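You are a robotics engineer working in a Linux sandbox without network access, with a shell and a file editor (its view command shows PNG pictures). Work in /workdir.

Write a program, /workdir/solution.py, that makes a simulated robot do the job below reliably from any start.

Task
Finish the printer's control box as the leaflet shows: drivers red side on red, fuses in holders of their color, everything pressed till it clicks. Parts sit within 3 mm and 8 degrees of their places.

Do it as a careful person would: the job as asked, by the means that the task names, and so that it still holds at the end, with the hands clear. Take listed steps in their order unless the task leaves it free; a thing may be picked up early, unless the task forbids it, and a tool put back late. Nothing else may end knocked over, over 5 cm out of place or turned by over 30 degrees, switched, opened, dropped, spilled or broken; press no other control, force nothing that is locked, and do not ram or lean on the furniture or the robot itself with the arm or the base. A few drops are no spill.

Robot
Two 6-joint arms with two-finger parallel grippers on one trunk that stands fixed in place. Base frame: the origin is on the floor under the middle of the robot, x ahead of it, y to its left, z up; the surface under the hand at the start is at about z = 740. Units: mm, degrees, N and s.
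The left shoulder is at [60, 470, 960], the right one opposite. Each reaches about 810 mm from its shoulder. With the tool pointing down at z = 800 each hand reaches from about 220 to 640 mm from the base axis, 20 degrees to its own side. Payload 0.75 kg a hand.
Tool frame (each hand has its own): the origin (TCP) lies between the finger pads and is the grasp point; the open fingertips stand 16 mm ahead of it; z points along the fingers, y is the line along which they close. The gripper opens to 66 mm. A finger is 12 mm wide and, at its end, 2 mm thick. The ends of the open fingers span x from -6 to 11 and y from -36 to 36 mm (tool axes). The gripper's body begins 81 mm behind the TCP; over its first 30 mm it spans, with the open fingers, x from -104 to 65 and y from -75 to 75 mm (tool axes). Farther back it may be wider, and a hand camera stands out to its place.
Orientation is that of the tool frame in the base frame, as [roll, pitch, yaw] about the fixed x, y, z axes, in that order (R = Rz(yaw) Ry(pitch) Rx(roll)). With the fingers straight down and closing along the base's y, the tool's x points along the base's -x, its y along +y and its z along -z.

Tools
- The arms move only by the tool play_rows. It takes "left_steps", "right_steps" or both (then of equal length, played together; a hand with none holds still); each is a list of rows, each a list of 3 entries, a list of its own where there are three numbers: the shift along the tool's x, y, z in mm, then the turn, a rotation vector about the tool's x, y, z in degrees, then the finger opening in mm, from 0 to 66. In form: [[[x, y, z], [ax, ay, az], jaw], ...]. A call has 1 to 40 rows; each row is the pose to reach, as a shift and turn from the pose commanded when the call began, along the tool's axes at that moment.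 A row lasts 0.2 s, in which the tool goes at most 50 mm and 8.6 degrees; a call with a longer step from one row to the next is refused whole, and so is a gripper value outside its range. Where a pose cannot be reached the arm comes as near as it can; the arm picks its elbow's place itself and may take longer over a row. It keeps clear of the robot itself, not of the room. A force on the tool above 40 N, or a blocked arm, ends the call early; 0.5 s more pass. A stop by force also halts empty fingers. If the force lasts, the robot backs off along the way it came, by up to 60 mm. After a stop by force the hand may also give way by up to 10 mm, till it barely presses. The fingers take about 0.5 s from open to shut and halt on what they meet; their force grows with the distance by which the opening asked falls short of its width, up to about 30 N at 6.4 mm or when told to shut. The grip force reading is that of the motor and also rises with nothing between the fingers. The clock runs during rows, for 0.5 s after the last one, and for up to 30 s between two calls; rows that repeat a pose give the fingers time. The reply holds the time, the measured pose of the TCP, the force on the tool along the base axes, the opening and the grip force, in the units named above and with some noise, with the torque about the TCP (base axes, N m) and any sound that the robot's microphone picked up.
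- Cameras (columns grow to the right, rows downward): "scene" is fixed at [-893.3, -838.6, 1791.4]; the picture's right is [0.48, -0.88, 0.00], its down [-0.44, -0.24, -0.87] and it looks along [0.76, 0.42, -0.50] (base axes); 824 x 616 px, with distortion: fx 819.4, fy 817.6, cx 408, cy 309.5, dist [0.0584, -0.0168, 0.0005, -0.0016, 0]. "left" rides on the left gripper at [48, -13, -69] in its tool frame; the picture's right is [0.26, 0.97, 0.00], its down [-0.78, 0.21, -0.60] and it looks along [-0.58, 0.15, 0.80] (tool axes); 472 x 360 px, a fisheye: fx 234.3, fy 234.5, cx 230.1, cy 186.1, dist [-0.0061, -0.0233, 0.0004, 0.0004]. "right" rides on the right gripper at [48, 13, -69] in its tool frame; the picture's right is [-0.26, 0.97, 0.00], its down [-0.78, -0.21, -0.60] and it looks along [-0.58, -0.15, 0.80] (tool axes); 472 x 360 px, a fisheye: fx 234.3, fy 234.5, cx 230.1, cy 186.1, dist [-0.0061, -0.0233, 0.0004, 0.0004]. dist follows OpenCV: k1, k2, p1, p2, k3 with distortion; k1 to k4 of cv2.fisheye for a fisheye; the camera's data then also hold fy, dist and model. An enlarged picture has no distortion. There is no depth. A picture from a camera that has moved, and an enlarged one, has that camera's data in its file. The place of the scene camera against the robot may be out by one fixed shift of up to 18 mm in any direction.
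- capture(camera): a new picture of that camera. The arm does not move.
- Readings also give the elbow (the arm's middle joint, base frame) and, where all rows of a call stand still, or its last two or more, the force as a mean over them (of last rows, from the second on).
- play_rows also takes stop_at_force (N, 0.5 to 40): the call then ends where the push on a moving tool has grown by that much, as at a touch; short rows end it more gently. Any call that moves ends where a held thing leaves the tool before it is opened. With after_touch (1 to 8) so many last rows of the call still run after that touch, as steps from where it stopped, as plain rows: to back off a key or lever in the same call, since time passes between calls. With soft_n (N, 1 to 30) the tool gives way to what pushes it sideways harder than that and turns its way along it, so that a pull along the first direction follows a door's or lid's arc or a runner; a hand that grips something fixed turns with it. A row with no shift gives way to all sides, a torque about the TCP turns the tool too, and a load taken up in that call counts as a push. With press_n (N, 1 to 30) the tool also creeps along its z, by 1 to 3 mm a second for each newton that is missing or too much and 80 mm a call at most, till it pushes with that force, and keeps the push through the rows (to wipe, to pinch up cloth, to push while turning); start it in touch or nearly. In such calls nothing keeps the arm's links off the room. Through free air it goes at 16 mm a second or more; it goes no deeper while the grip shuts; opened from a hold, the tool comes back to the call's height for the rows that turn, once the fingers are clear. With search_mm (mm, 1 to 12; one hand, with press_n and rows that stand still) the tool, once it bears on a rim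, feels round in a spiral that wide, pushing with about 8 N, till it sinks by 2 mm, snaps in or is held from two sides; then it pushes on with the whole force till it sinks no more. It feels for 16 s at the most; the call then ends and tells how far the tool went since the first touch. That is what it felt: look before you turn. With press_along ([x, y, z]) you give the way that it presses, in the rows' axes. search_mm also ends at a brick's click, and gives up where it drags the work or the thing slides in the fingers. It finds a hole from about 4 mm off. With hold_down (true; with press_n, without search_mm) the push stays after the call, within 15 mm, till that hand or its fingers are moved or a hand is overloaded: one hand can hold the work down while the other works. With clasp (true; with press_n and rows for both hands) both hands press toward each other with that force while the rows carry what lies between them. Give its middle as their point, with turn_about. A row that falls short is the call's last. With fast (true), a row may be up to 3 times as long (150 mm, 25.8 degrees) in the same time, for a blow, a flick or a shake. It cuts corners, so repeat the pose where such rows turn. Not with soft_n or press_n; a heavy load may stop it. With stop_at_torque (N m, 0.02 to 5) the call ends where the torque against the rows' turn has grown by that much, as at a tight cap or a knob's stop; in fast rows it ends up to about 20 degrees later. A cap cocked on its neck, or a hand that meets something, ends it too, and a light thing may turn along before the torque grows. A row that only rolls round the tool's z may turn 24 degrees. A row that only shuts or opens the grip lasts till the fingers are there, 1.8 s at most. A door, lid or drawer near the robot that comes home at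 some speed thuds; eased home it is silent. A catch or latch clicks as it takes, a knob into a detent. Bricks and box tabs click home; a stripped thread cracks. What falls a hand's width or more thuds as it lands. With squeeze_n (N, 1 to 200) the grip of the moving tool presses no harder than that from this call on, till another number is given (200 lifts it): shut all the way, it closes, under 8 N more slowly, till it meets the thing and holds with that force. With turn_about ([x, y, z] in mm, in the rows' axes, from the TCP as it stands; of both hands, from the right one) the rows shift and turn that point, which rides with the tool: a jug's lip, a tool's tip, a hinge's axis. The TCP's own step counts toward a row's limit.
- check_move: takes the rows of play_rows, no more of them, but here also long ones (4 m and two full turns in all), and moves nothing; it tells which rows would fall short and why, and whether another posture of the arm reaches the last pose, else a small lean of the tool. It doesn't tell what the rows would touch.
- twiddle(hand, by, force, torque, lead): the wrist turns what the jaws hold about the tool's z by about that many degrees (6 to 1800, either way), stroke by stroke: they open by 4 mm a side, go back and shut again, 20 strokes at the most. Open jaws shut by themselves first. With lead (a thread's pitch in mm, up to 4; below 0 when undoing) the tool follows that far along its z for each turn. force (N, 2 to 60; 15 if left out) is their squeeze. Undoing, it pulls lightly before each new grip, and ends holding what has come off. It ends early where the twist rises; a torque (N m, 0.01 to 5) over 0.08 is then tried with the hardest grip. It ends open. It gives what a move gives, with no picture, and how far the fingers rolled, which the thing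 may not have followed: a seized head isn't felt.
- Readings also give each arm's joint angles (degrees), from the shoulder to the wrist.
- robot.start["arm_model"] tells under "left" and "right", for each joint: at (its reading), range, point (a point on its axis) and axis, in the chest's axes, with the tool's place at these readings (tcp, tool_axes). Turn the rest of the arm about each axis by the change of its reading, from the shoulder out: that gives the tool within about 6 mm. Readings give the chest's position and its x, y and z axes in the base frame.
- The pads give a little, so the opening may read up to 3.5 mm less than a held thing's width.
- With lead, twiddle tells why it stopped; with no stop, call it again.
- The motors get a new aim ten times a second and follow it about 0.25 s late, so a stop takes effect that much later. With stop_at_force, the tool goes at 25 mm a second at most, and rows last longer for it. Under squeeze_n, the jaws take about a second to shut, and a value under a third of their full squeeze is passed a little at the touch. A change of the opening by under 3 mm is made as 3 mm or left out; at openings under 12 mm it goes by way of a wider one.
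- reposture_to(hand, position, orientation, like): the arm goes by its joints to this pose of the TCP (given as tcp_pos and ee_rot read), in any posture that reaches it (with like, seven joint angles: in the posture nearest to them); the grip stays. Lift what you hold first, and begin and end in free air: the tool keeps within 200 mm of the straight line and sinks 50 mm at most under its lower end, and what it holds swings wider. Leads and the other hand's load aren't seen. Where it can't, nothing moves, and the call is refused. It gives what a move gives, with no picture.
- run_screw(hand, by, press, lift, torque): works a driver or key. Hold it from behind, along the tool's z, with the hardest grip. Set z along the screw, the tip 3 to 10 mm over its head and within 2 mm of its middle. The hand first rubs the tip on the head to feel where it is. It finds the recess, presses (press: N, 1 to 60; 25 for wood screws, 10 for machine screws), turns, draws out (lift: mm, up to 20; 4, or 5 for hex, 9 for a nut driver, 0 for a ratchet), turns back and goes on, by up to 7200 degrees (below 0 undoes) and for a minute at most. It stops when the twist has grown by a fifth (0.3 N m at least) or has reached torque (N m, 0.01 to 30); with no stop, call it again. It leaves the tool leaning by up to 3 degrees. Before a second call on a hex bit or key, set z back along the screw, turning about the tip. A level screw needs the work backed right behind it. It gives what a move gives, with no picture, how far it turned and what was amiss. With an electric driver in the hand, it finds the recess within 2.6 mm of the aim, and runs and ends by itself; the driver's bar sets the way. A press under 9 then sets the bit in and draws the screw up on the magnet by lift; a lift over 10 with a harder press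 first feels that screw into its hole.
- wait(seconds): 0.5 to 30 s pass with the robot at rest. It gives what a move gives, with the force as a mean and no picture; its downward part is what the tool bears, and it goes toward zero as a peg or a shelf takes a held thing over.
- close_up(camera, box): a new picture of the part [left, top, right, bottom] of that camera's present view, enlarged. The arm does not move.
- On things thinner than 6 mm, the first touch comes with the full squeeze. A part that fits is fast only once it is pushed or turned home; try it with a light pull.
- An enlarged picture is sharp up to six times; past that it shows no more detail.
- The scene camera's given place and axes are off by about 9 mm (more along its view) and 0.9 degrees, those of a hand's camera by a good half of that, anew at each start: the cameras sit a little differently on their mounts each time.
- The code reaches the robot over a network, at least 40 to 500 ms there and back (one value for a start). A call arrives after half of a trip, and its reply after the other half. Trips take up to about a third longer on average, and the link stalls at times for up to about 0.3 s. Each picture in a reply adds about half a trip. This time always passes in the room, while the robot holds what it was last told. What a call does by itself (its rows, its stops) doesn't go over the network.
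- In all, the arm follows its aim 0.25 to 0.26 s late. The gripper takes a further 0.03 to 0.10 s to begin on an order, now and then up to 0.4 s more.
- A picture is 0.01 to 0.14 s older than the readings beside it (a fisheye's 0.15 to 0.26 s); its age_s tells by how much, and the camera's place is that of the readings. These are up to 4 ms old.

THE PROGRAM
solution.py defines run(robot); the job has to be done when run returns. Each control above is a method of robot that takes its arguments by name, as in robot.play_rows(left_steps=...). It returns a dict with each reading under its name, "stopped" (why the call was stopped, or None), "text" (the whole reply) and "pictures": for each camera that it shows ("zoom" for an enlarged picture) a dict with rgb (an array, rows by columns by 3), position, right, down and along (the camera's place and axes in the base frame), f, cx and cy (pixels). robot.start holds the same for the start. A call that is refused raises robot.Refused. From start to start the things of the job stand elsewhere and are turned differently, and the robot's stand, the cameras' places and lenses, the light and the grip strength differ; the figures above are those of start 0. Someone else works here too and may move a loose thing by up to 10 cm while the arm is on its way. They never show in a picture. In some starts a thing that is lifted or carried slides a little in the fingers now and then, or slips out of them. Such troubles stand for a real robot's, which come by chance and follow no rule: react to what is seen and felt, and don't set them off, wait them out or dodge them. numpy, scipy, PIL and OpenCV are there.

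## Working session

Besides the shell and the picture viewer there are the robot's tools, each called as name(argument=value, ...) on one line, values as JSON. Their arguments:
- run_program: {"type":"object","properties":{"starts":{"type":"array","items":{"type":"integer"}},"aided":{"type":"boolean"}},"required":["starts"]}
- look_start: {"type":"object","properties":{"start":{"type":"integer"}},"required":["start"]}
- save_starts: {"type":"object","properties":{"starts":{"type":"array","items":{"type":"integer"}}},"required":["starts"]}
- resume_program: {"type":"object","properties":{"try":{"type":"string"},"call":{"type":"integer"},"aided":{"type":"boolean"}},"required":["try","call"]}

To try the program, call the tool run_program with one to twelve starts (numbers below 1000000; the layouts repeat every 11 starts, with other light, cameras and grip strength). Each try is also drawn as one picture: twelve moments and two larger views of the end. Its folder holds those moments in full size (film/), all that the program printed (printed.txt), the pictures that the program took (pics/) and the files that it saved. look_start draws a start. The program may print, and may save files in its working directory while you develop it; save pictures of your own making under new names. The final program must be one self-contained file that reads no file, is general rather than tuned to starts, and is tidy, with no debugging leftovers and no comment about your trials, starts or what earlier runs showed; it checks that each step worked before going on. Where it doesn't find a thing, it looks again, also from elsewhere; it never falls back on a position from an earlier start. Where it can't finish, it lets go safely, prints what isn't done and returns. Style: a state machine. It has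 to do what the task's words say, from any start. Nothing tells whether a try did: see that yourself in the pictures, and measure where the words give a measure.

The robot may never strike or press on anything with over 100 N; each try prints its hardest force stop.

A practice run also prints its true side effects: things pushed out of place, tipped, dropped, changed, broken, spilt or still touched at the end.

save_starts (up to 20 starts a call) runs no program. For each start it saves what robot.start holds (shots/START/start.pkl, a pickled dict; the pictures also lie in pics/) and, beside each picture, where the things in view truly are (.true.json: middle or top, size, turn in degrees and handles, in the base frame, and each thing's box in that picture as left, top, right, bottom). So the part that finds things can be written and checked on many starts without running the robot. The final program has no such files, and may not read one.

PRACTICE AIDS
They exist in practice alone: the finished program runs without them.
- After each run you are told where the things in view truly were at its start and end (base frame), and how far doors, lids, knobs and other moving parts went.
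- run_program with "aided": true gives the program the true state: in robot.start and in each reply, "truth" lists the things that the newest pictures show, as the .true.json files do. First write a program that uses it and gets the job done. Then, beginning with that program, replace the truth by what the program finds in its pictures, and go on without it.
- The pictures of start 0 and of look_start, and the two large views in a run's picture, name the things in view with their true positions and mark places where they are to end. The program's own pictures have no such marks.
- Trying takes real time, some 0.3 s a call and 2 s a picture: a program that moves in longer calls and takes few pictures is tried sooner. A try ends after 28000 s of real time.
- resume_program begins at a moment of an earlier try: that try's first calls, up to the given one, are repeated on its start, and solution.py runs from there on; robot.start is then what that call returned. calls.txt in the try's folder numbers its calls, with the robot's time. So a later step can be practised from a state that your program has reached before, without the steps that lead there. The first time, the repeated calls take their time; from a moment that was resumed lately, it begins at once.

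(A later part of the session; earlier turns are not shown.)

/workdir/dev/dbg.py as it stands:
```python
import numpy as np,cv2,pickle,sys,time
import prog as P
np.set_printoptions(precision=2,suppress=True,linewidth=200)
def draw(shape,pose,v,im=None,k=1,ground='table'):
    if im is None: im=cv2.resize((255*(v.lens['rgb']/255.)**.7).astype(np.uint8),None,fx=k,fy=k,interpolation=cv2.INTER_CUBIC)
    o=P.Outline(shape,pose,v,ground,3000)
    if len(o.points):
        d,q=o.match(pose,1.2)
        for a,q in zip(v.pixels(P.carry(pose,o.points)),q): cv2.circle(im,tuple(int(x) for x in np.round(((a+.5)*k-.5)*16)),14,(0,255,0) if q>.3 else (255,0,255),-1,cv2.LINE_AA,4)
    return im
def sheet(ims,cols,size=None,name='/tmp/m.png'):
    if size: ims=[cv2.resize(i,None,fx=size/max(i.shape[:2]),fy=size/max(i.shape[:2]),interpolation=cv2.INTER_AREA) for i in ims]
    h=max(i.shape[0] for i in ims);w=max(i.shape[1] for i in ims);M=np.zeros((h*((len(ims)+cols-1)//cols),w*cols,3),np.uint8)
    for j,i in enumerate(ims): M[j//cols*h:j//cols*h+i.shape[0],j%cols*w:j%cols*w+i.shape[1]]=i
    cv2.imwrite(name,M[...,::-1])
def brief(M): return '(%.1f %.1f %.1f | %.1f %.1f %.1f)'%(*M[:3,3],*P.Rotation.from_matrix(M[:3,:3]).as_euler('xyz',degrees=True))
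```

```bash
cd /workdir; cat src/g_job*
```

```text
# ---------------------------------------------------------------------------------------------
# The job, as a state machine: each state is a method that does one step and names the next
# ---------------------------------------------------------------------------------------------

SEEN = 0.44         # the least agreement at which a model counts as found in a picture
LOOSE = (3, 3, 3, 5, 5, 5)
TROUBLES_A_STEP = 10
TABLE_GRID = lattice(np.arange(205, 740, 2.5), np.arange(-620, 620, 2.5), [0]).reshape(496, -1, 3)
LOOKOUTS = [(480, 60, 15), (290, 60, 0), (300, 330, 0), (520, 330, 15)]    # x, y to the arm's side, tilt


class Job:
    def __init__(self, robot):
        self.link = Link(robot)
        self.hands = Hand(self.link, "left"), Hand(self.link, "right")
        self.bench = Bench()
        self.planner = Planner(self.bench, self.hands)
        self.calibrated = False
        self.clue = None        # where a thing was last seen that is now missed
        self.grasp = None       # the grasp under way
        self.slide = None       # by how much the box is to be slid
        self.seat = None        # where on the box the part in the fitter's hand belongs
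        self.troubles = 0       # since the last step was done
        self.retries = 0        # with the same part in hand
        self.skipped = []

    def run(self):
        state = self.wake
        while state:
            state = self.advance(state)

    def advance(self, state):
        try:
            return state()
        except Trouble as trouble:
            print(f"{state.__name__}: {trouble}")
            self.troubles += 1
            self.planner.unrest = 0.1 + 0.4 * self.troubles
            if state == self.finish and self.troubles > 2 * TROUBLES_A_STEP + 3:
                return None
            return self.finish if state == self.finish or self.troubles > 2 * TROUBLES_A_STEP else self.recover

    # Moving about

    def go(self, hand, goal, jaw=None):
        if goal is None:
            raise Trouble(f"no place for the {hand.side} hand")
        hand.jaw = hand.jaw if jaw is None else jaw
        hand.play(self.planner.route(hand, goal), rest=3)

    def park(self, hand):
        if length(hand.pose[:3, 3] - hand.home[:3, 3]) > 40:
            self.go(hand, hand.home, None if hand.load else 66)

    def go_alone(self, hand, goal, jaw=None):
        self.park(self.planner.other(hand))
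        self.go(hand, goal, jaw)

    def close_on(self, hand, goal, grip):
        """Go in from a little way back and shut the fingers; they must meet what was expected."""
        hand.line_up(backed(goal, 20), goal[:3, 2], 0.8)
        hand.glide(goal, step=5, rest=2)
        if gap(hand.pose, goal)[2] > 1:
            hand.glide(goal, rest=2)
        hand.grip(0)
        if not 0.75 * grip.width - 1 < hand.width < 1.15 * grip.width + 2:
            raise Trouble(f"the {hand.side} hand closed to {hand.width:.1f} mm, not {grip.width:.1f} mm")

    def let_go(self, hand, spare=10):
        """Open the fingers a little and draw the hand back."""
        hand.load = None
        hand.grip(hand.width + spare)
        hand.draw(-STANDOFF * hand.pose[:3, 2])

    # Looking

    def screens(self, hand, *without):
        return self.bench.scene(*without) + [STAND, FAR_END] + self.planner.other(hand).solids()

    def missing(self):
        return self.bench.missing(*(hand.load for hand in self.hands if hand.load))

    def identify(self, view, thing, slack):
        """The best pose at rest for a thing near its present one, and how well that agrees."""
        shape, below = thing.shape, [] if thing.shape.large else self.bench.scene(thing)
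        spread = LOOSE if self.calibrated else np.multiply(LOOSE, (4, 4, 4, 1, 1, 1))
        guesses = likely_poses(shape, view, thing.middle, slack, thing.kind.attitudes, 4 if thing.shape.large else 8)
        pose, score = recognise(shape, view, [landed(shape, guess, view.eye, below) for guess in guesses], spread)
        return recognise(shape, view, [pose, pose @ turn(z=180)], spread) if thing.shape.large else (pose, score)

    def scan(self, hand, kinds):
        """Take an overview, and a close look at each patch that has the colours of something missing."""
        overview = hand.overview()
        for kind in kinds:
            shape, size = self.bench.box_shape if kind is BOX_KIND else kind.shape, kind.shape.radius
            grid = TABLE_GRID + (0, 0, TABLE + shape.middle[2])
            known = cast(self.screens(hand), overview.eye, unit(grid - overview.eye).reshape(-1, 3))[0] < 900
            bare = cv2.dilate(known.reshape(grid.shape[:2]).astype(np.uint8), np.ones((7, 7))) == 0
            evidence = overview.evidence(grid)[[PAINT[paint] for paint in kind.paints]].max(0)
            evidence *= bare & (length(grid - overview.eye) < 400 + 2 * size)
            for point in peaks(evidence, grid, size, 1 if shape.large else 4 if kind is DRIVER_KIND else 2):
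                if kind not in self.missing():
                    break
                thing, viewer = Thing(kind, shift(*point - shape.middle), shape), hand
                if shape.large:
                    rough = likely_poses(shape, overview, point, 0.7 * size, kind.attitudes, 1)[0]
                    thing.pose = landed(shape, rough, overview.eye, [])
                    viewer, pose = next(self.lookouts_on(thing.top))
                    self.go_alone(viewer, pose, 66)
                view = viewer.close_up(thing.middle, 1.3 * size + 12, self.screens(viewer))
                thing.pose, score = self.identify(view, thing, 0.4 * size + 6)
                if score > SEEN:
                    self.bench.add(thing)

    def lookouts(self, hand):
        return [shift(x, y * hand.outward, TABLE + 250) @ pointing(0, tilt) for x, y, tilt in LOOKOUTS]

    def lookouts_on(self, targets):
        """For each hand, the nearer first, a pose from which it looks down on these points."""
        span = length(np.ptp(targets, axis=0))
        for hand in sorted(self.hands, key=lambda hand: (bool(hand.load), length(targets.mean(0) - hand.shoulder))):
            yield hand, self.planner.vantage(hand, targets, (140 + span, 220 + span), (-10, 45), lambda p: 8 * p[2, 2])

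    def inspect(self, hand, thing, slack=10):
        """Measure anew where a thing on the table lies."""
        view = hand.close_up(thing.middle, thing.shape.radius + slack + 3, self.screens(hand, thing))
        known, swing = (levelled(thing.pose), 0.5) if thing.shape.large else (thing.pose, 4)
        pose, score = follow(thing.shape, known, view, slack, swing)
        if score < SEEN + 0.1 * (not thing.shape.large):
            pose, score = max((pose, score), self.identify(view, thing, slack), key=lambda found: found[1])
        if score < SEEN:
            self.bench.miss(thing)
            self.clue = thing.middle
            raise Trouble(f"the {thing.kind.name} is not where it was")
        thing.pose = pose

    def measure_hold(self, hand):
        """See how the load sits in the fingers."""
        shape, pose = hand.load.shape, hand.pose @ hand.hold
        view = hand.close_up(carry(pose, shape.middle), shape.radius + 9, self.screens(hand))
        swings = [hand.pose @ turn(y=pitch) @ turn(z=yaw) @ hand.hold
                  for pitch in range(-40, 41, 10) for yaw in (0, -15, 15)]
        pose, score = follow(shape, pose, view, 7, 4, () if shape.large else swings)
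        if score > SEEN - 0.1:
            hand.hold = inverse(hand.pose) @ pose

    def measure_seating(self):
        """See with both cameras where the held part is. Gives its shift and turn from its seat."""
        fitter, helper, box = self.planner.fitter, self.planner.helper, self.bench.box
        part = fitter.load
        part.pose = fitter.pose @ fitter.hold
        centre = (part.pose[:3, 3] + (box.pose @ self.seat)[:3, 3]) / 2
        views = [hand.close_up(centre, max(48, 1.15 * part.shape.radius), self.screens(hand, box))
                 for hand in (fitter, helper)]
        anchor, other = (part, box) if part.kind is COVER_KIND else (box, part)
        box.pose = levelled(box.pose)
        seen = [follow(anchor.shape, anchor.pose, view.behind(other.shape, other.pose), 8, 0.5) for view in views]
        if min(score for _, score in seen) < SEEN - 0.1:
            raise Trouble(f"the {anchor.kind.name} can't be made out")
        anchor.pose = seen[0][0]
        views[1].move(anchor.pose @ inverse(seen[1][0]))
        views = [view.behind(anchor.shape, anchor.pose) for view in views]
        guesses = [other.pose] + [shift(*aside) @ other.pose for aside in 2.5 * np.r_[np.eye(3), -np.eye(3)]]
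        other.pose, score = best_fit(other.shape, guesses, views, LOOSE, "any", other.pose, (12, 7, 4, 2, 1.2))
        if score < SEEN - 0.15:
            raise Trouble(f"the {other.kind.name} can't be made out")
        fitter.hold = inverse(fitter.pose) @ part.pose
        miss = gap(box.pose @ self.seat, part.pose)
        if part.kind is KNOB_KIND:
            miss[5] = 0
        return miss

    # States

    def wake(self):
        """Find out where the cameras sit on the hands."""
        for hand in self.hands:
            hand.settle()
        for hand in self.hands:
            for pose in self.lookouts(hand)[::-1]:
                self.go_alone(hand, pose, 66)
                if hand.calibrate_camera():
                    break
        return self.search

    def search(self):
        """Look for what is missing: where it was last, then all over the table, then from other sides."""
        def places():
            around = lattice((-35, 35), (-35, 35), [TABLE + 60])
            if self.clue is not None:
                yield from self.lookouts_on(around + self.clue * (1, 1, 0))
            yield from ((hand, pose) for hand in self.hands[::-1] for pose in self.lookouts(hand))
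            for point in lattice((620, 420, 270), (0, -230, 230, -450, 450), [0]):
                yield next(self.lookouts_on(around + point))

        for group in ([BOX_KIND], [COVER_KIND], [RACK_KIND, KNOB_KIND, *FUSE_KINDS.values(), DRIVER_KIND]):
            for hand, pose in places():
                wanted = [kind for kind in group if kind in self.missing()]
                if set(wanted) <= {RACK_KIND}:
                    break
                if pose is not None and not hand.load:
                    self.go_alone(hand, pose, 66)
                    self.scan(hand, wanted)
            if not self.calibrated:
                break
        if self.bench.box and not self.calibrated:
            return self.calibrate
        self.clue = None
        if not self.bench.box or not self.parts():
            self.troubles += 3
            raise Trouble(f"not found: {', '.join(kind.name for kind in self.missing())}")
        return self.choose

    def calibrate(self):
        """Look at the box from several sides with each hand, and learn from that how the arms err."""
        box, sightings = self.bench.box, []
        for hand in sorted(self.hands, key=lambda hand: length(box.middle - hand.shoulder)):
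            visited, wanted = [], len(sightings) + 4

            def sameness(pose):
                return -min([length(hand.joints(pose) - q) for q in visited] + [110]) / 15

            while len(sightings) < wanted and len(visited) < 7:
                self.go_alone(hand, self.planner.vantage(hand, box.top, (230, 400), (-10, 42), sameness), 66)
                visited.append(hand.angles)
                view = hand.close_up(box.middle, box.shape.radius + 30, self.screens(hand, box))
                pose, score = follow(box.shape, box.pose, view, 45)
                if score > SEEN - 0.05:
                    sightings.append((hand, hand.angles, inverse(hand.pose) @ pose))
                    box.pose, misfits = calibrate_arms(self.hands, sightings)
        agreed = Counter(sighting[0] for sighting, misfit in zip(sightings, misfits) if misfit < 5) if sightings else {}
        self.calibrated = all(agreed.get(hand, 0) >= 3 for hand in self.hands)
        if not self.calibrated:
            self.bench.things.clear()
            raise Trouble("the sightings of the box don't agree")
        return self.search

    def choose(self):
        """Decide what to take hold of next."""
        bench, planner = self.bench, self.planner
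        if not bench.steps or (self.skipped and bench.steps[0][0] is COVER_KIND):
            return self.finish
        kind = bench.steps[0][0]
        if self.troubles > TROUBLES_A_STEP:
            self.skipped.append(bench.steps.pop(0))
            self.troubles = 0
            return self.finish if kind is COVER_KIND else self.choose
        if not bench.box or not self.parts():
            return self.search
        if planner.fitter.load and self.grasp.use != "move" and self.retries < 3:
            self.retries += 1
            return self.offer
        if planner.helper.load and self.grasp.use == "pass" and self.retries < 1:
            self.retries += 1
            return self.hand_over
        if planner.fitter.load or planner.helper.load:
            return self.set_down
        self.retries = 0
        planner.assign_roles() if len(bench.steps) == len(STEPS) and self.grasp is None else None
        self.slide = planner.slide() if planner.overreach(bench.box.pose) > 30 else None
        if self.slide is None:
            self.grasp = planner.next_grasp(bench.all(kind))
        elif blockers := planner.in_the_way(self.slide):
            options = [planner.grasp(hand, thing, "move") for hand in self.hands for thing in blockers]
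            self.grasp = min(options, key=lambda option: option[0])[1]
        else:
            self.grasp = planner.grasp(planner.fitter, bench.box, "pull", self.leverage)[1]
        if self.grasp is None:
            self.clue = bench.all(kind)[0].middle
            bench.things.remove(bench.all(kind)[0])
            raise Trouble(f"no way to get at the {kind.name}")
        return self.pick

    def parts(self):
        """The parts, lying or held, that would do for the present step."""
        things = self.bench.things + [hand.load for hand in self.hands if hand.load]
        return [thing for thing in things if thing.kind is self.bench.steps[0][0]]

    def leverage(self, grasp):
        """A handle that is off the line through the box's middle would twist the box."""
        if grasp.use != "pull":
            return 0
        return abs(np.cross(grasp.pose[:3, 3] - grasp.thing.middle, unit(self.slide))[2]) / 6

    def pick(self):
        """Look at the thing from close by, and grip it."""
        hand, thing, use = self.grasp.hand, self.grasp.thing, self.grasp.use

        def detour(grasp):
            way = gap(hand.pose, backed(grasp.pose, STANDOFF))
            return min(length(way[:3]) / 10 + length(way[3:]) / 8, 4) + self.leverage(grasp)

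        self.go_alone(hand, backed(self.grasp.pose, STANDOFF), self.grasp.opening)
        self.inspect(hand, thing)
        self.grasp = grasp = self.planner.grasp(hand, thing, use, detour)[1] or self.grasp
        if not np.allclose(grasp.thing.pose[:3, 3], (grasp.pose @ grasp.hold)[:3, 3], atol=8):
            raise Trouble(f"the {thing.kind.name} can't be gripped as it lies")
        if detour(grasp) - self.leverage(grasp) >= 4:
            self.go(hand, backed(grasp.pose, STANDOFF), grasp.opening)
        hand.jaw = grasp.opening
        self.close_on(hand, grasp.pose, grasp.grip)
        hold = inverse(hand.pose) @ grasp.pose @ grasp.hold
        hand.hold = shift(y=-carry(hold, grasp.grip.centre)[1]) @ hold
        if use == "pull":
            return self.pull
        self.bench.things.remove(thing)
        hand.load, hand.held_width = thing, hand.width
        hand.draw(35 * UP)
        self.measure_hold(hand)
        return {"fit": self.offer, "pass": self.hand_over, "move": self.set_down}[use]

    def pull(self):
        """Slide the box over the table."""
        hand, box = self.planner.fitter, self.bench.box
        hand.draw(self.slide, force=12)
        hand.relax()
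        box.pose = hand.pose @ hand.hold
        self.let_go(hand, self.grasp.opening - hand.width)
        self.inspect(hand, box, 25)
        return self.choose

    def set_down(self):
        """Put the load on a free spot, from where it can be taken well."""
        hand = next(hand for hand in self.hands if hand.load)
        thing = hand.load
        goal = self.planner.spot(hand, () if self.slide is None else self.planner.track(self.slide))
        self.go_alone(hand, None if goal is None else shift(z=25) @ goal)
        hand.draw(UP * (TABLE - 2 - carry(hand.pose @ hand.hold, thing.shape.corners)[:, 2].min()))
        thing.pose = hand.pose @ hand.hold
        self.bench.add(thing)
        self.let_go(hand)
        return self.choose

    def hand_over(self):
        """The helper holds the part out, and the fitter takes it by its top."""
        fitter, helper = self.planner.fitter, self.planner.helper
        part, meeting = helper.load, self.planner.meeting(helper)
        if meeting is None:
            raise Trouble(f"the {part.kind.name} can't be handed over as it is held")
        giver, grip, on_part = meeting
        self.go_alone(helper, giver)
        self.go(fitter, backed(helper.pose @ helper.hold @ on_part, STANDOFF), grip.width + 9)
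        pose = helper.pose @ helper.hold
        view = fitter.close_up(carry(pose, part.shape.middle), part.shape.radius + 14, self.screens(fitter))
        pose, score = follow(part.shape, pose, view, 10)
        if score < SEEN - 0.1:
            raise Trouble(f"the fitter can't make out the {part.kind.name}")
        self.close_on(fitter, pose @ on_part, grip)
        hold = inverse(fitter.pose) @ pose
        fitter.load, fitter.held_width = part, fitter.width
        fitter.hold = shift(y=-carry(hold, grip.centre)[1]) @ hold
        self.let_go(helper)
        self.measure_hold(fitter)
        return self.offer

    def offer(self):
        """Bring the part over its seat, and the helper's camera beside it."""
        planner, box = self.planner, self.bench.box
        fitter, helper, part = planner.fitter, planner.helper, planner.fitter.load
        cost, self.seat = planner.seating(part, fitter.hold)
        if not np.isfinite(cost):
            raise Trouble(f"the {part.kind.name} can't reach its seat as it is held")
        seated = box.pose @ self.seat
        low = fitter.joints(shift(z=part.kind.entry) @ seated @ inverse(fitter.hold))
        high = shift(z=SHAFT_TOP + 18 - self.seat[2, 3]) @ seated @ inverse(fitter.hold)
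        foot = carry(shift(z=4) @ seated, part.shape.points[part.shape.points[:, 2] < 4])
        foot = np.r_[foot, seated[:3, 3] + lattice(*[(-45, -25, 25, 45)] * 2, [6])]
        own_sight = unit(seated[:3, 3] - carry(fitter.pose_at(low), fitter.camera[:3, 3]))

        def dislike(pose):
            sight = seated[:3, 3] - carry(pose, helper.camera[:3, 3])
            along_row = abs(unit(sight * (1, 1, 0)) @ box.pose[:3, 0])
            parallax = 1 - abs(unit(sight) @ own_sight)
            return length(sight) / 80 - 4 * parallax + 8 * abs(unit(sight)[2] + 0.6) + 25 * max(along_row - 0.72, 0)

        self.park(helper)
        self.go(fitter, high)
        nearest = 110 + 1.3 * part.shape.radius
        screens = fitter.solids() + fitter.solids(low)
        self.go(helper, planner.vantage(helper, foot, (nearest, 400), (20, 60), dislike, screens), 66)
        if part.kind is not COVER_KIND:
            self.inspect(helper, box, 12)
        return self.align

    def align(self):
        """Line the part up just above its seat, then lower it in."""
        fitter, box = self.planner.fitter, self.bench.box
        kind = fitter.load.kind
        height = SHAFT_TOP + 6 - self.seat[2, 3] - 38 if kind is COVER_KIND else kind.entry
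        for attempt in range(7):
            if attempt or kind is COVER_KIND:
                miss = self.measure_seating()
                off = length(miss[:2]) + np.radians(abs(miss[5])) * min(fitter.load.shape.radius, 60) * 0.7
                if off < 0.55 * kind.play and length(miss[3:5]) < 2 and miss[2] < height + 7:
                    fitter.glide(shift(z=-miss[2] - 1) @ fitter.pose, step=2, rest=2)
                    return self.press
            goal = box.pose @ shift(z=height + (3 if attempt else 12)) @ self.seat @ inverse(fitter.hold)
            fitter.line_up(goal, -UP, 0.4 * kind.play if attempt else 2)
        raise Trouble(f"the {kind.name} can't be lined up")

    def press(self):
        """If the part has found its way in, press harder and harder till it clicks."""
        fitter = self.planner.fitter
        kind = fitter.load.kind
        miss = self.measure_seating()
        if length(miss[:2]) > kind.play + 0.5:
            raise Trouble(f"the {kind.name} has missed its seat")
        self.link.sounds.clear()
        touching = fitter.aim
        for force in (6, 12, 18, 24, 30):
            fitter.play([touching + fitter.give(-force * UP)], rest=3)
            if self.link.sounds:
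                break
        fitter.relax()
        miss = self.measure_seating()
        if miss[2] > 1.2:
            raise Trouble(f"the {kind.name} stays {miss[2]:.1f} mm above its seat")
        return self.release

    def release(self):
        """Let go of the fitted part, which from now on belongs to the box."""
        fitter, box = self.planner.fitter, self.bench.box
        box.shape = self.bench.box_shape = box.shape.joined(fitter.load.shape, self.seat)
        self.bench.steps.pop(0)
        self.troubles, self.planner.unrest = 0, 0.1
        self.let_go(fitter, 7)
        return self.choose

    def recover(self):
        """After a trouble: see what the hands still hold, get them clear, and go on from there."""
        self.link.call("wait", seconds=1.0)
        for hand in self.hands:
            if hand.slipped:
                self.clue, hand.load = hand.pose[:3, 3], None
        for hand in self.hands:
            if hand.load is None and hand.jaw == 0:
                self.let_go(hand)
            elif hand.pose[2, 3] < TABLE + 130:
                hand.draw(30 * UP)
            hand.settle()
        for hand in self.hands:
            if hand.load:
                self.measure_hold(hand)
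        return self.search if self.clue is not None or not self.calibrated else self.choose

    def finish(self):
        """Take the hands away, and tell what is left undone."""
        for hand in self.hands:
            self.park(hand)
        undone = [kind.name for kind, _ in self.skipped + self.bench.steps]
        print(f"Not fitted: {', '.join(undone)}." if undone else "The control box is finished.")


def run(robot):
    Job(robot).run()
```

```bash
cd /workdir; cat src/d_arm.py
```

```text
# ---------------------------------------------------------------------------------------------
# The arms
# ---------------------------------------------------------------------------------------------

TIP = shift(3.1, 0, 16.5)       # from the TCP to the hand's frame
WRIST = (-3.1, 0, -216.3)       # the middle of the wrist in the hand's frame
UPPER_ARM, FOREARM, STRETCH = np.hypot(60, 300), 300.0, 599.0
LOWEST = np.array([-120, -100, 8, -120, 14, -166])
HIGHEST = np.array([120, 68, 172, 120, 121, 166])
STIFFNESS = np.array([43, 265, 227, 10.9, 37, 10.4])    # of the joints, in N m a radian
FRICTION = np.array([0.33, 0.8, 0.55, 0.7, 0.5, 0.7])   # how far each trails its aim
SAG = np.array([0, -0.45, 0.1, 0, 0, 0])
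UP = np.array([0.0, 0.0, 1.0])


class Trouble(Exception):
    """A step did not work."""


def lattice(*axes):
    return np.stack(np.meshgrid(*axes), -1).reshape(-1, len(axes))


@functools.lru_cache
def gripper_hull(opening, outward):
    """Points on the gripper in the hand's frame, each with the radius that it stands for."""
    groups = []
    for back in (0, 3, 6, 10, 15, 22, 30, 40, 55, 75):
        share = min(back / 40, 1.4)
        across = opening / 2 + np.array([4 * share, 1.6 + 17.8 * share])
        along = np.linspace(-5 - 14.6 * share, 5 + 7.8 * share, 4)
        groups.append((lattice(along, np.r_[across, -across], [-back]), 0.04 * back))
    groups.append((lattice((36, 53), (-10 - 13 * outward, 10 - 13 * outward), (-79, -92)), 9))
    groups.append((lattice(np.linspace(-97, 52, 8), np.linspace(-66, 66, 7), [-107]), 14))
    groups.append((lattice((-95, -45, 5, 50), (-64, 0, 64), (-140,)), 22))
    groups.append((lattice([0], [0], (-180, -216)), 50))
    return np.concatenate([np.c_[points, [radius] * len(points)] for points, radius in groups])


class Link:
    """The robot, and what it last reported."""

    def __init__(self, robot):
        self.robot, self.latest, self.sounds = robot, robot.start, []

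    def call(self, name, **arguments):
        try:
            reply = getattr(self.robot, name)(**arguments)
        except self.robot.Refused as refusal:
            raise Trouble(f"{name} was refused: {refusal}") from None
        if "left_tcp_pos" in reply:
            self.latest = reply
        if reply.get("heard"):
            self.sounds.append(str(reply["heard"]))
        return reply


class Hand:
    """One arm. Joint angles are as the motors count them; poses are where the hand truly is."""

    def __init__(self, link, side):
        self.link, self.side, self.outward = link, side, 1 if side == "left" else -1
        self.shoulder = np.add(link.latest["arm_model"][side]["point"][1], link.latest["chest position"])
        self.error = np.zeros(12)   # offsets of the joints, then of the hand on the wrist
        self.aim, self.jaw = self.angles, min(self.width, 66.0)
        self.lags = {}              # how far the joints trailed, by the ways in which they moved
        self.load = self.hold = self.held_width = None  # the thing in the fingers, and its pose there
        picture = link.latest["pictures"][side]
        self.lens = {key: value for key, value in picture.items() if key != "rgb"}
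        axes = Rotation.from_matrix(np.transpose([picture[key] for key in ("right", "down", "along")]))
        self.camera = inverse(self.pose) @ shift(*picture["position"]) @ turn(*axes.as_rotvec(degrees=True))
        self.home = shift(self.shoulder[0] + 250, self.shoulder[1] * 0.9, TABLE + 260) @ pointing(0)

    # Readings

    @property
    def width(self):
        return self.link.latest[f"{self.side}_grip_width"]

    @property
    def angles(self):
        reading = self.link.latest
        rotation = Rotation.from_euler("xyz", reading[f"{self.side}_ee_rot"], degrees=True)
        return self.solve(shift(*reading[f"{self.side}_tcp_pos"]) @ turn(*rotation.as_rotvec(degrees=True)) @ TIP)

    @property
    def pose(self):
        return self.pose_at(self.angles)

    @property
    def slipped(self):
        return self.load is not None and self.width < self.held_width * 0.5

    # Kinematics

    def elbow(self, q):
        return shift(*self.shoulder) @ turn(z=q[0]) @ turn(y=q[1]) @ shift(60, 0, 300) @ turn(y=q[2] - 90)

    def forward(self, q):
        wrist = self.elbow(q) @ shift(FOREARM) @ turn(x=q[3]) @ turn(y=q[4]) @ turn(x=q[5]) @ turn(y=90)
        return wrist @ shift(*np.negative(WRIST))

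    def reach_for(self, wrist):
        """The first three angles, which bring the wrist to this point or as near as they can."""
        way = wrist - self.shoulder
        span = np.clip(length(way), 100, STRETCH)
        raised, bend = np.degrees(np.arccos([
            (UPPER_ARM ** 2 + span ** 2 - FOREARM ** 2) / (2 * UPPER_ARM * span),
            (UPPER_ARM ** 2 + FOREARM ** 2 - span ** 2) / (2 * UPPER_ARM * FOREARM)]))
        crank = heading((300, 60))
        return np.array([heading(way), heading((way[2], length(way[:2]))) - raised - crank, 180 + crank - bend])

    def solve(self, pose):
        arm = self.reach_for(carry(pose, WRIST))
        m = inverse(turn(z=arm[0]) @ turn(y=arm[1] + arm[2] - 90)) @ pose @ turn(y=-90)
        wrist = np.arctan2(m[1, 0], -m[2, 0]), np.arccos(np.clip(m[0, 0], -1, 1)), np.arctan2(m[0, 1], m[0, 2])
        return np.r_[arm, np.degrees(wrist)]

    def pose_at(self, q, error=None):
        error = self.error if error is None else error
        return self.forward(q + error[:6]) @ nudge(error[6:])

    def joints(self, pose):
        return self.solve(pose @ inverse(nudge(self.error[6:]))) - self.error[:6]

    def strain(self, pose):
        """How awkward a pose is for this arm: 0 if easy, infinite if out of its reach."""
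        if not 230 < length(carry(pose, WRIST) - self.shoulder) < STRETCH - 4:
            return np.inf
        q = self.joints(pose)
        room = np.minimum(q - LOWEST, HIGHEST - q)
        if room.min() < 0:
            return np.inf
        tight = np.maximum(1 - room / (10, 5, 45, 40, 12, 20), 0)
        return tight @ (1, 1, 3, 1, 2, 3) + abs(q[3]) / 100 + abs(q[5]) / 300

    # The room that the arm takes up

    def hull(self, pose, opening=None):
        points = gripper_hull(round(self.width if opening is None else opening), self.outward)
        return np.c_[carry(pose, points[:, :3]), points[:, 3]]

    def bulk(self, q):
        """The hull together with the forearm and the load."""
        pose, forearm = self.pose_at(q), carry(self.elbow(q), lattice(np.linspace(0, FOREARM, 6), [0], [0]))
        load = [solid_hull(self.load.shape, pose @ self.hold)] if self.load else []
        return np.vstack([self.hull(pose, max(self.width, self.jaw)), np.c_[forearm, [45] * 6], *load])

    def solids(self, q=None):
        q = self.angles if q is None else q
        return [(gripper(round(self.width), self.outward), self.pose_at(q)), (FOREARM_SHAPE, self.elbow(q))]

    # Paths, as lists of joint angles

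    def straight(self, start, end, step=12.0):
        way = gap(start, end)
        rows = int(max(length(way[:3]) / step, length(way[3:]) / 3))
        return [self.joints(start @ nudge(way * share)) for share in np.linspace(0, 1, 2 + rows)[1:]]

    def sweep(self, start, end):
        """The wrist goes straight while its own joints turn evenly."""
        first, last = (carry(self.forward(q), WRIST) for q in (start, end))
        rows = int(max(length(last - first) / 30, np.abs(end - start)[3:].max() / 6))
        return [np.r_[self.reach_for(first + (last - first) * share), (start + (end - start) * share)[3:]]
                for share in np.linspace(0, 1, 2 + rows)]

    # Moving

    def play(self, path, jaw=None, rest=0):
        """Aim at each set of angles in turn, and stay on the last for `rest` more rows."""
        self.jaw = self.jaw if jaw is None else float(np.clip(jaw, 0, 66))
        aims = [self.aim]
        for q in path:
            step = gap(self.forward(aims[-1]), self.forward(q))
            aims += list(np.linspace(aims[-1], q, 2 + int(max(length(step[:3]) / 42, length(step[3:]) / 7.5)))[1:])
        aims = aims[1:] + aims[-1:] * rest
        for first in range(0, len(aims), 40):
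            batch, origin = aims[first:first + 40], self.forward(self.aim) @ inverse(TIP)
            steps = [gap(origin, self.forward(q) @ inverse(TIP)).tolist() for q in batch]
            reply = self.link.call("play_rows", **{f"{self.side}_steps": [[s[:3], s[3:], self.jaw] for s in steps]})
            problem = reply["stopped"] or ("out of reach" in reply["text"] and "out of reach")
            self.aim = self.angles if problem else batch[-1]
            if problem:
                raise Trouble(f"the {self.side} hand stopped: {problem}")
            if self.slipped:
                raise Trouble(f"the {self.side} hand has lost the {self.load.kind.name}")

    def settle(self):
        """Command the pose that the hand is in, so that its aim is known."""
        self.aim = self.angles
        pose = self.forward(self.aim) @ inverse(TIP)
        orientation = Rotation.from_matrix(pose[:3, :3]).as_euler("xyz", degrees=True)
        self.link.call("reposture_to", hand=self.side, position=pose[:3, 3].tolist(), orientation=orientation.tolist())

    def grip(self, jaw):
        self.play([], jaw, rest=5)

    def relax(self):
        """Stop pushing on whatever the hand touches."""
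        self.play([self.angles + SAG], rest=2)

    def glide(self, goal, step=12.0, jaw=None, rest=1):
        """Go straight from where the hand is, the joints trailing as they do now."""
        lag = self.aim - self.angles
        self.play([q + lag for q in self.straight(self.pose, goal, step)], jaw, rest)

    def draw(self, way, force=0.0):
        """Go straight by this vector, with a lead for the joints' friction and for a force against it."""
        path = self.straight(self.pose, shift(*way) @ self.pose, 8)
        lead = np.tanh((path[0] - self.angles) / 0.1) * FRICTION + SAG + self.give(force * unit(way))
        self.play([q + lead for q in path], rest=2)

    def line_up(self, goal, way, tolerance, tries=4):
        """Run up to a pose along `way`, again and again, till the aim makes up for the joints' friction."""
        end = self.joints(goal)
        run = end - self.joints(shift(*-20 * way) @ goal)
        sense = np.where(run < -0.05, -1, 1)
        run = sense * np.maximum(np.abs(run), 2.8 * FRICTION)
        lag = self.lags.setdefault(tuple(sense), sense * FRICTION + SAG)
        for attempt in range(tries):
            self.play([end + lag - run * share for share in (1, 1, 1, 0.8, 0.6, 0.4, 0.2, 0.08, 0)], rest=2)
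            lag += (end - self.angles).clip(-2, 2) * (0.6 if attempt else 0.9)
            miss, askew = self.pose[:3, 3] - goal[:3, 3], length(gap(goal, self.pose)[3:])
            if max(length(np.cross(miss, way)), abs(miss @ way) / 2, askew / 2) < tolerance:
                break

    def give(self, force):
        """By how much the joints' aims must lead for the fingertips to push with this force."""
        q = self.angles
        moves = np.array([self.forward(q + step)[:3, 3] - self.forward(q)[:3, 3] for step in 0.01 * np.eye(6)])
        return np.degrees(moves @ force / np.radians(0.01) / 1000 / STIFFNESS)

    # Looking

    def view(self, picture, screens):
        return View(picture, self.pose @ self.camera, [(fingers(round(self.width), 0.8), self.pose), *screens])

    def overview(self, screens=()):
        return self.view(self.link.call("capture", camera=self.side)["pictures"][self.side], screens)

    def close_up(self, point, radius, screens=()):
        """An enlarged picture of what lies within `radius` of a point."""
        seen = carry(inverse(self.pose @ self.camera), point)
        half = np.clip(self.lens["f"] * np.arctan(radius / length(seen)), 30, 170)
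        middle = np.clip(project(self.lens, seen), half, (472 - half, 360 - half))
        box = [float(edge) for edge in (*middle - half, *middle + half)]
        return self.view(self.link.call("close_up", camera=self.side, box=box)["pictures"]["zoom"], screens)

    def calibrate_camera(self):
        """Find from the sight of its own fingers where the camera sits on the hand."""
        view = View(self.overview().lens, self.camera)
        sight = unit(-view.eye)
        guesses = [shift(*sight * depth + (x, y, 0)) for x, y, depth in lattice((-5, 0, 5), (-5, 0, 5), (-8, 0, 8))]
        pose, score = best_fit(fingers(self.width), guesses, [view], (8, 8, 8, 0.1, 0.1, 0.1), "any", shift())
        if score > 0.6:
            self.camera = inverse(pose) @ self.camera
        return score > 0.6


def calibrate_arms(hands, sightings):
    """Find the arms' errors from (hand, angles, pose in its frame) of one thing that stands on the table.

    Gives that thing's pose, and by how much each sighting still differs from it.
    """
    usual = np.tile([1, 0.8, 1, 2.5, 2, 3, 3, 3, 3, 0.6, 0.6, 0.6], 2)

    def standing(x):
        return shift(x[0], x[1], TABLE) @ turn(z=x[2])

    def gaps(x):
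        errors = dict(zip(hands, x[3:].reshape(2, 12)))
        return np.array([gap(standing(x), hand.pose_at(q, errors[hand]) @ seen) for hand, q, seen in sightings])

    def misfit(x):
        return np.r_[(gaps(x) / (1, 1, 1.5, 0.35, 0.35, 0.35)).ravel(), x[3:] / usual]

    hand, q, seen = sightings[0]
    first = hand.pose_at(q) @ seen
    found = least_squares(misfit, np.r_[first[:2, 3], heading(first[:, 0]), np.zeros(24)], loss="soft_l1").x
    hands[0].error, hands[1].error = found[3:].reshape(2, 12)
    return standing(found), length(gaps(found)[:, :3])
```

```bash
cd /workdir; cat src/e_bench.py; cat dev/wrap.py
```

```text
# ---------------------------------------------------------------------------------------------
# The things of the job
# ---------------------------------------------------------------------------------------------

X, Y, Z = np.eye(3)


@dataclass(eq=False)
class Grip:
    """A way to take hold of a thing, in its own frame."""
    centre: tuple       # the point between the pads
    axis: np.ndarray    # the line along which they close
    width: float
    depth: float        # how far the fingertips reach past the centre
    firm: bool = True   # fit for handing over, and not only for a short carry

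    def from_above(self):
        """The two hand poses that take this grip along the thing's own vertical."""
        return [shift(*self.centre) @ pointing(heading(self.axis) + side) @ shift(z=self.depth) for side in (90, -90)]


@dataclass(eq=False)
class Kind:
    name: str
    shape: Shape
    paints: tuple           # the colours that give it away from afar
    rests: tuple            # the attitudes in which it can lie
    grips: tuple = ()       # for picking it up
    fitting: tuple = ()     # for pressing it home
    turns: tuple = (0,)     # about its vertical, under which it fits as well
    entry: float = 0.0      # how far above its seat it begins to go in
    play: float = 0.0       # how far off it may be there

    def attitudes(self):
        return [turn(z=yaw) @ rest for rest in self.rests for yaw in range(0, 360, 12)]


BOX_KIND = Kind("box", BOX, ("green",), (turn(),), grips=(
    *(Grip((x, y, 53), Y, depth, 3) for x, y, _, depth, _, _ in FITTINGS if y == DRIVER_SEATS[0][1]),
    *(Grip((x, y, 53), X, 16.85, 3) for x, y, _ in DRIVER_SEATS),
    *(Grip((x, -31, 53), Y, 23.6, 3) for x in (-50, -33, -16)),
    Grip((-33, -31, 53), X, 53.6, 3)))
DRIVER_KIND = Kind(
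    "driver", DRIVER, ("black", "white", "red", "gold"),
    (turn(y=-103.6), turn(y=103.6), turn(x=104), turn(x=-104), turn(), turn(x=180)),
    grips=(Grip((0, 0, 2.3), Y, 20.4, 7), Grip((0, 0, 2.3), X, 15.2, 7), Grip((0, 0, 5.8), Z, 22.6, 7, False)),
    fitting=(Grip((0, 0, 12), X, 9, 3.5), Grip((0, 0, 12), Y, 14, 3.5)), entry=5.5, play=1.0)
FUSE_KINDS = {
    paint: Kind(
        f"{paint} fuse", shape, (paint,), (turn(y=-88), turn(x=180), turn(x=90)),
        grips=(Grip((0, 0, 4), Y, 18.4, 3), Grip((0, 0, 4), X, 4.9, 4), Grip((0, 0, 3), Z, 19.2, 3, False)),
        fitting=(Grip((0, 0, 8), X, 5.9, 4),), turns=(0, 180), entry=6.6, play=1.5)
    for paint, shape in FUSES.items()
}
COVER_KIND = Kind(
    "cover", COVER, ("teal",), (turn(),),
    grips=(Grip((0, 3, 49), Y, 30, 6, False),), fitting=(Grip((0, 3, 49), Y, 30, 7),), entry=12, play=1.5)
KNOB_GRIPS = tuple(Grip((0, 0, 9), turn(z=yaw)[:3, 0], 24.4, 4) for yaw in range(0, 180, 30))
KNOB_KIND = Kind(
    "knob", KNOB, ("orange",), (turn(), turn(x=180), turn(x=90)),
    grips=(*KNOB_GRIPS, Grip((0, 0, 9), Z, 18, 5, False)), fitting=KNOB_GRIPS,
    turns=tuple(range(0, 360, 20)), entry=8, play=1.5)
RACK_KIND = Kind("rack", RACK, ("white",), (turn(),))

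# The leaflet's steps in their order: what goes where on the box.
STEPS = [
    *((DRIVER_KIND, shift(*seat)) for seat in DRIVER_SEATS),
    *((FUSE_KINDS[paint], shift(*seat)) for paint, seat in FUSE_SEATS.items()),
    (COVER_KIND, shift(*COVER_SEAT)),
    (KNOB_KIND, shift(*SHAFT, 80)),
]


class Thing:
    def __init__(self, kind, pose, shape):
        self.kind, self.pose, self.shape = kind, pose, shape

    @property
    def middle(self):
        return carry(self.pose, self.shape.middle)

    @property
    def top(self):
        """Four points just above the thing."""
        low, high = self.shape.corners.min(0), self.shape.corners.max(0)
        return carry(self.pose, lattice(*0.7 * np.c_[low, high][:2], [min(high[2], 60) + 2]))


class Bench:
    """What is known to lie on the table, and the steps that are left."""

    def __init__(self):
        self.things, self.steps = [], list(STEPS)
        self.box_shape = BOX    # with the parts that are fitted
        self.missed = []        # things that were not found again, to be kept clear of till they are

    def all(self, kind):
        return [thing for thing in self.things if thing.kind is kind]

    @property
    def box(self):
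        return next(iter(self.all(BOX_KIND)), None)

    def missing(self, *held):
        wanted = Counter([BOX_KIND, RACK_KIND, *(kind for kind, _ in self.steps)])
        return list(wanted - Counter(thing.kind for thing in self.things + list(held)))

    def scene(self, *without):
        return [(thing.shape, thing.pose) for thing in self.things if thing not in without]

    def obstacles(self, *without):
        return self.scene(*without) + [(thing.shape, thing.pose) for thing in self.missed] + [STAND, FAR_END]

    def add(self, thing):
        self.things.append(thing)
        if thing.kind not in self.missing():
            self.missed = [other for other in self.missed if other.kind is not thing.kind]

    def miss(self, thing):
        self.things.remove(thing)
        self.missed += [thing] if thing.shape.large else []


"""dev wrapper: logs, overlays, pickles for resume"""
import sys,os,pickle,time,io,json,traceback
import numpy as np,cv2
import prog as P, dbg
from dbg import brief
np.set_printoptions(precision=1,suppress=True,linewidth=200)
N=[0];CALLS=[0];J=[None];LOG=[]
def log(*a):
    s=' '.join(map(str,a));LOG.append(s);open('log.txt','a').write(s+'\n')
def name(sh):
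    for k,v in list(vars(P).items())+[('FUSE'+c[0],s) for c,s in P.FUSES.items()]:
        if v is sh: return k
    return 'BOX+' if sh.radius>100 else 'fingers'
def save(sh,pose,views,score,tag,ground='table'):
    N[0]+=1;os.makedirs('ov',exist_ok=True)
    ims=[dbg.draw(sh,pose,v,ground=ground) for v in views]
    for i,im in enumerate(ims):
        cv2.putText(im,'%d %s %s %.2f'%(N[0],tag,name(sh),score),(4,24),0,.7,(255,255,0),2)
        cv2.imwrite('ov/%03d%s.jpg'%(N[0],'ab'[i] if len(ims)>1 else ''),im[...,::-1],[1,92])
    log('   #%d c%d %s %s %.2f %s'%(N[0],CALLS[0],tag,name(sh),score,brief(pose)))
_r=P.recognise
def recognise(sh,v,*a,**k):
    X,s=_r(sh,v,*a,**k);f=sys._getframe(1);save(sh,X,[v],s,(f.f_back.f_back if f.f_back.f_code.co_name=='g' else f.f_back).f_code.co_name[:12]);return X,s
P.recognise=recognise
_b=P.best_fit
def best_fit(sh,g,views,*a,**k):
    X,s=_b(sh,g,views,*a,**k);save(sh,X,views,s,'fit','any');return X,s
P.best_fit=best_fit
def record(fn):
    f=getattr(P,fn)
    def g(*a,**k):
        r=f(*a,**k);os.makedirs('rec',exist_ok=True);I={id(v):k for k,v in ids().items()}
        class K(pickle.Pickler):
            def persistent_id(s,o): return I.get(id(o))
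            def reducer_override(s,o): return (P.View,(o.lens,o.camera,o.screens)) if isinstance(o,P.View) else NotImplemented
        K(open('rec/%03d.pkl'%N[0],'wb')).dump((fn,sys._getframe(1).f_code.co_name,a,k,r));return r
    setattr(P,fn,g)
record('follow');record('best_fit')
_c=P.Link.call
def call(self,n,**a):
    CALLS[0]+=1;t=time.time();r=_c(self,n,**a);T[n]=T.get(n,0)+time.time()-t
    if r.get('heard'): log('   c%d heard'%CALLS[0],r['heard'])
    if r.get('stopped'): log('   c%d stopped'%CALLS[0],r['stopped'])
    if 'out of reach' in r['text']: i=r['text'].index('out of reach');log('   c%d'%CALLS[0],r['text'][max(0,i-80):i+160])
    return r
T={}
P.Link.call=call
def trace(cls,n,fmt):
    f=getattr(cls,n)
    def g(self,*a,**k):
        t=time.time()
        try: r=f(self,*a,**k)
        except P.Trouble: log('  ',n,'failed',fmt(self,a,None));raise
        log('  ',n,fmt(self,a,r));return r
    g.__name__=n;setattr(cls,n,g)
def F(h): return np.array(h.link.latest[h.side+'_wrist_force'])
trace(P.Hand,'line_up',lambda h,a,r:'c%d %s miss %s'%(CALLS[0],h.side,P.gap(a[0],h.pose)))
trace(P.Hand,'glide',lambda h,a,r:'miss %s dq %s'%(P.gap(a[0],h.pose)[:3],(10*(h.angles-h.joints(a[0]))).round().astype(int)))
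trace(P.Job,'close_on',lambda j,a,r:'c%d %s miss %s w %.1f F %s'%(CALLS[0],a[0].side,P.gap(a[1],a[0].pose),a[0].width,F(a[0])))
trace(P.Job,'measure_seating',lambda j,a,r:'c%d %s F %s hold %s'%(CALLS[0],r,F(j.planner.fitter),brief(j.planner.fitter.hold)))
trace(P.Job,'measure_hold',lambda j,a,r:'%s w %.1f'%(brief(a[0].hold),a[0].width))
_ca=P.calibrate_arms
def ca(h,s):
    r=_ca(h,s);len(s)>=8 and log('   calib',r[1],brief(r[0]),h[0].error[:6],h[1].error[:6]);return r
P.calibrate_arms=ca
def ids():
    d={k:v for k,v in vars(P).items() if isinstance(v,(P.Kind,P.Shape))}
    d.update({'FK'+k:v for k,v in P.FUSE_KINDS.items()});d.update({'FS'+k:v for k,v in P.FUSES.items()});return d
def dump(job,state):
    I={id(v):k for k,v in ids().items()};I[id(job.link)]='link'
    class K(pickle.Pickler):
        def persistent_id(s,o): return I.get(id(o))
    os.makedirs('marks',exist_ok=True);K(open('marks/%d.pkl'%CALLS[0],'wb')).dump((job,state.__name__,N[0],{k:v for k,v in job.link.latest.items() if k not in('pictures','truth')}))
def load(f,link):
    D=ids();D['link']=link
    class U(pickle.Unpickler):
        def persistent_load(s,k): return D[k]
    return U(open(f,'rb')).load()
def run(robot,mark=None,limit=1500,stop=None,state=None):
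    t0=time.time()
    if mark and robot.start['time_s']>0:
        link=P.Link(robot);job,st,N[0],link.latest=load(mark,link);CALLS[0]=int(os.path.basename(mark)[:-4]);state=getattr(job,state or st)
    else: job=P.Job(robot);state=job.wake
    J[0]=job
    try:
      while state and CALLS[0]<limit and not(stop and stop(job,state)):
        dump(job,state);log('%s c%d t%.0f real%.0f'%(state.__name__.upper(),CALLS[0],job.link.latest['time_s'],time.time()-t0))
        out=sys.stdout;sys.stdout=b=io.StringIO();was=state
        try: state=job.advance(state)
        finally: sys.stdout=out
        if b.getvalue(): log('!!',b.getvalue().strip());print('c%d'%CALLS[0],b.getvalue().strip())
        if was.__name__=='choose' and state and state.__name__=='pick':
            g=job.grasp;log('   plan',g.hand.side,g.use,g.thing.kind.name,brief(g.pose),'tilt %.0f'%np.degrees(np.arccos(-g.pose[2,2].clip(-1,1))),'skew %.0f'%P.length(P.gap(g.thing.pose,g.pose@g.hold)[3:]),'w',g.grip.width,g.opening,'slide',job.slide)
      if state: dump(job,state)
    except Exception: log(traceback.format_exc());print(traceback.format_exc()[-600:])
    log('END c%d real %.0f'%(CALLS[0],time.time()-t0),{k:round(v) for k,v in T.items()});print('end c%d left %d real %.0f'%(CALLS[0],len(job.bench.steps)+len(job.skipped),time.time()-t0))
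```

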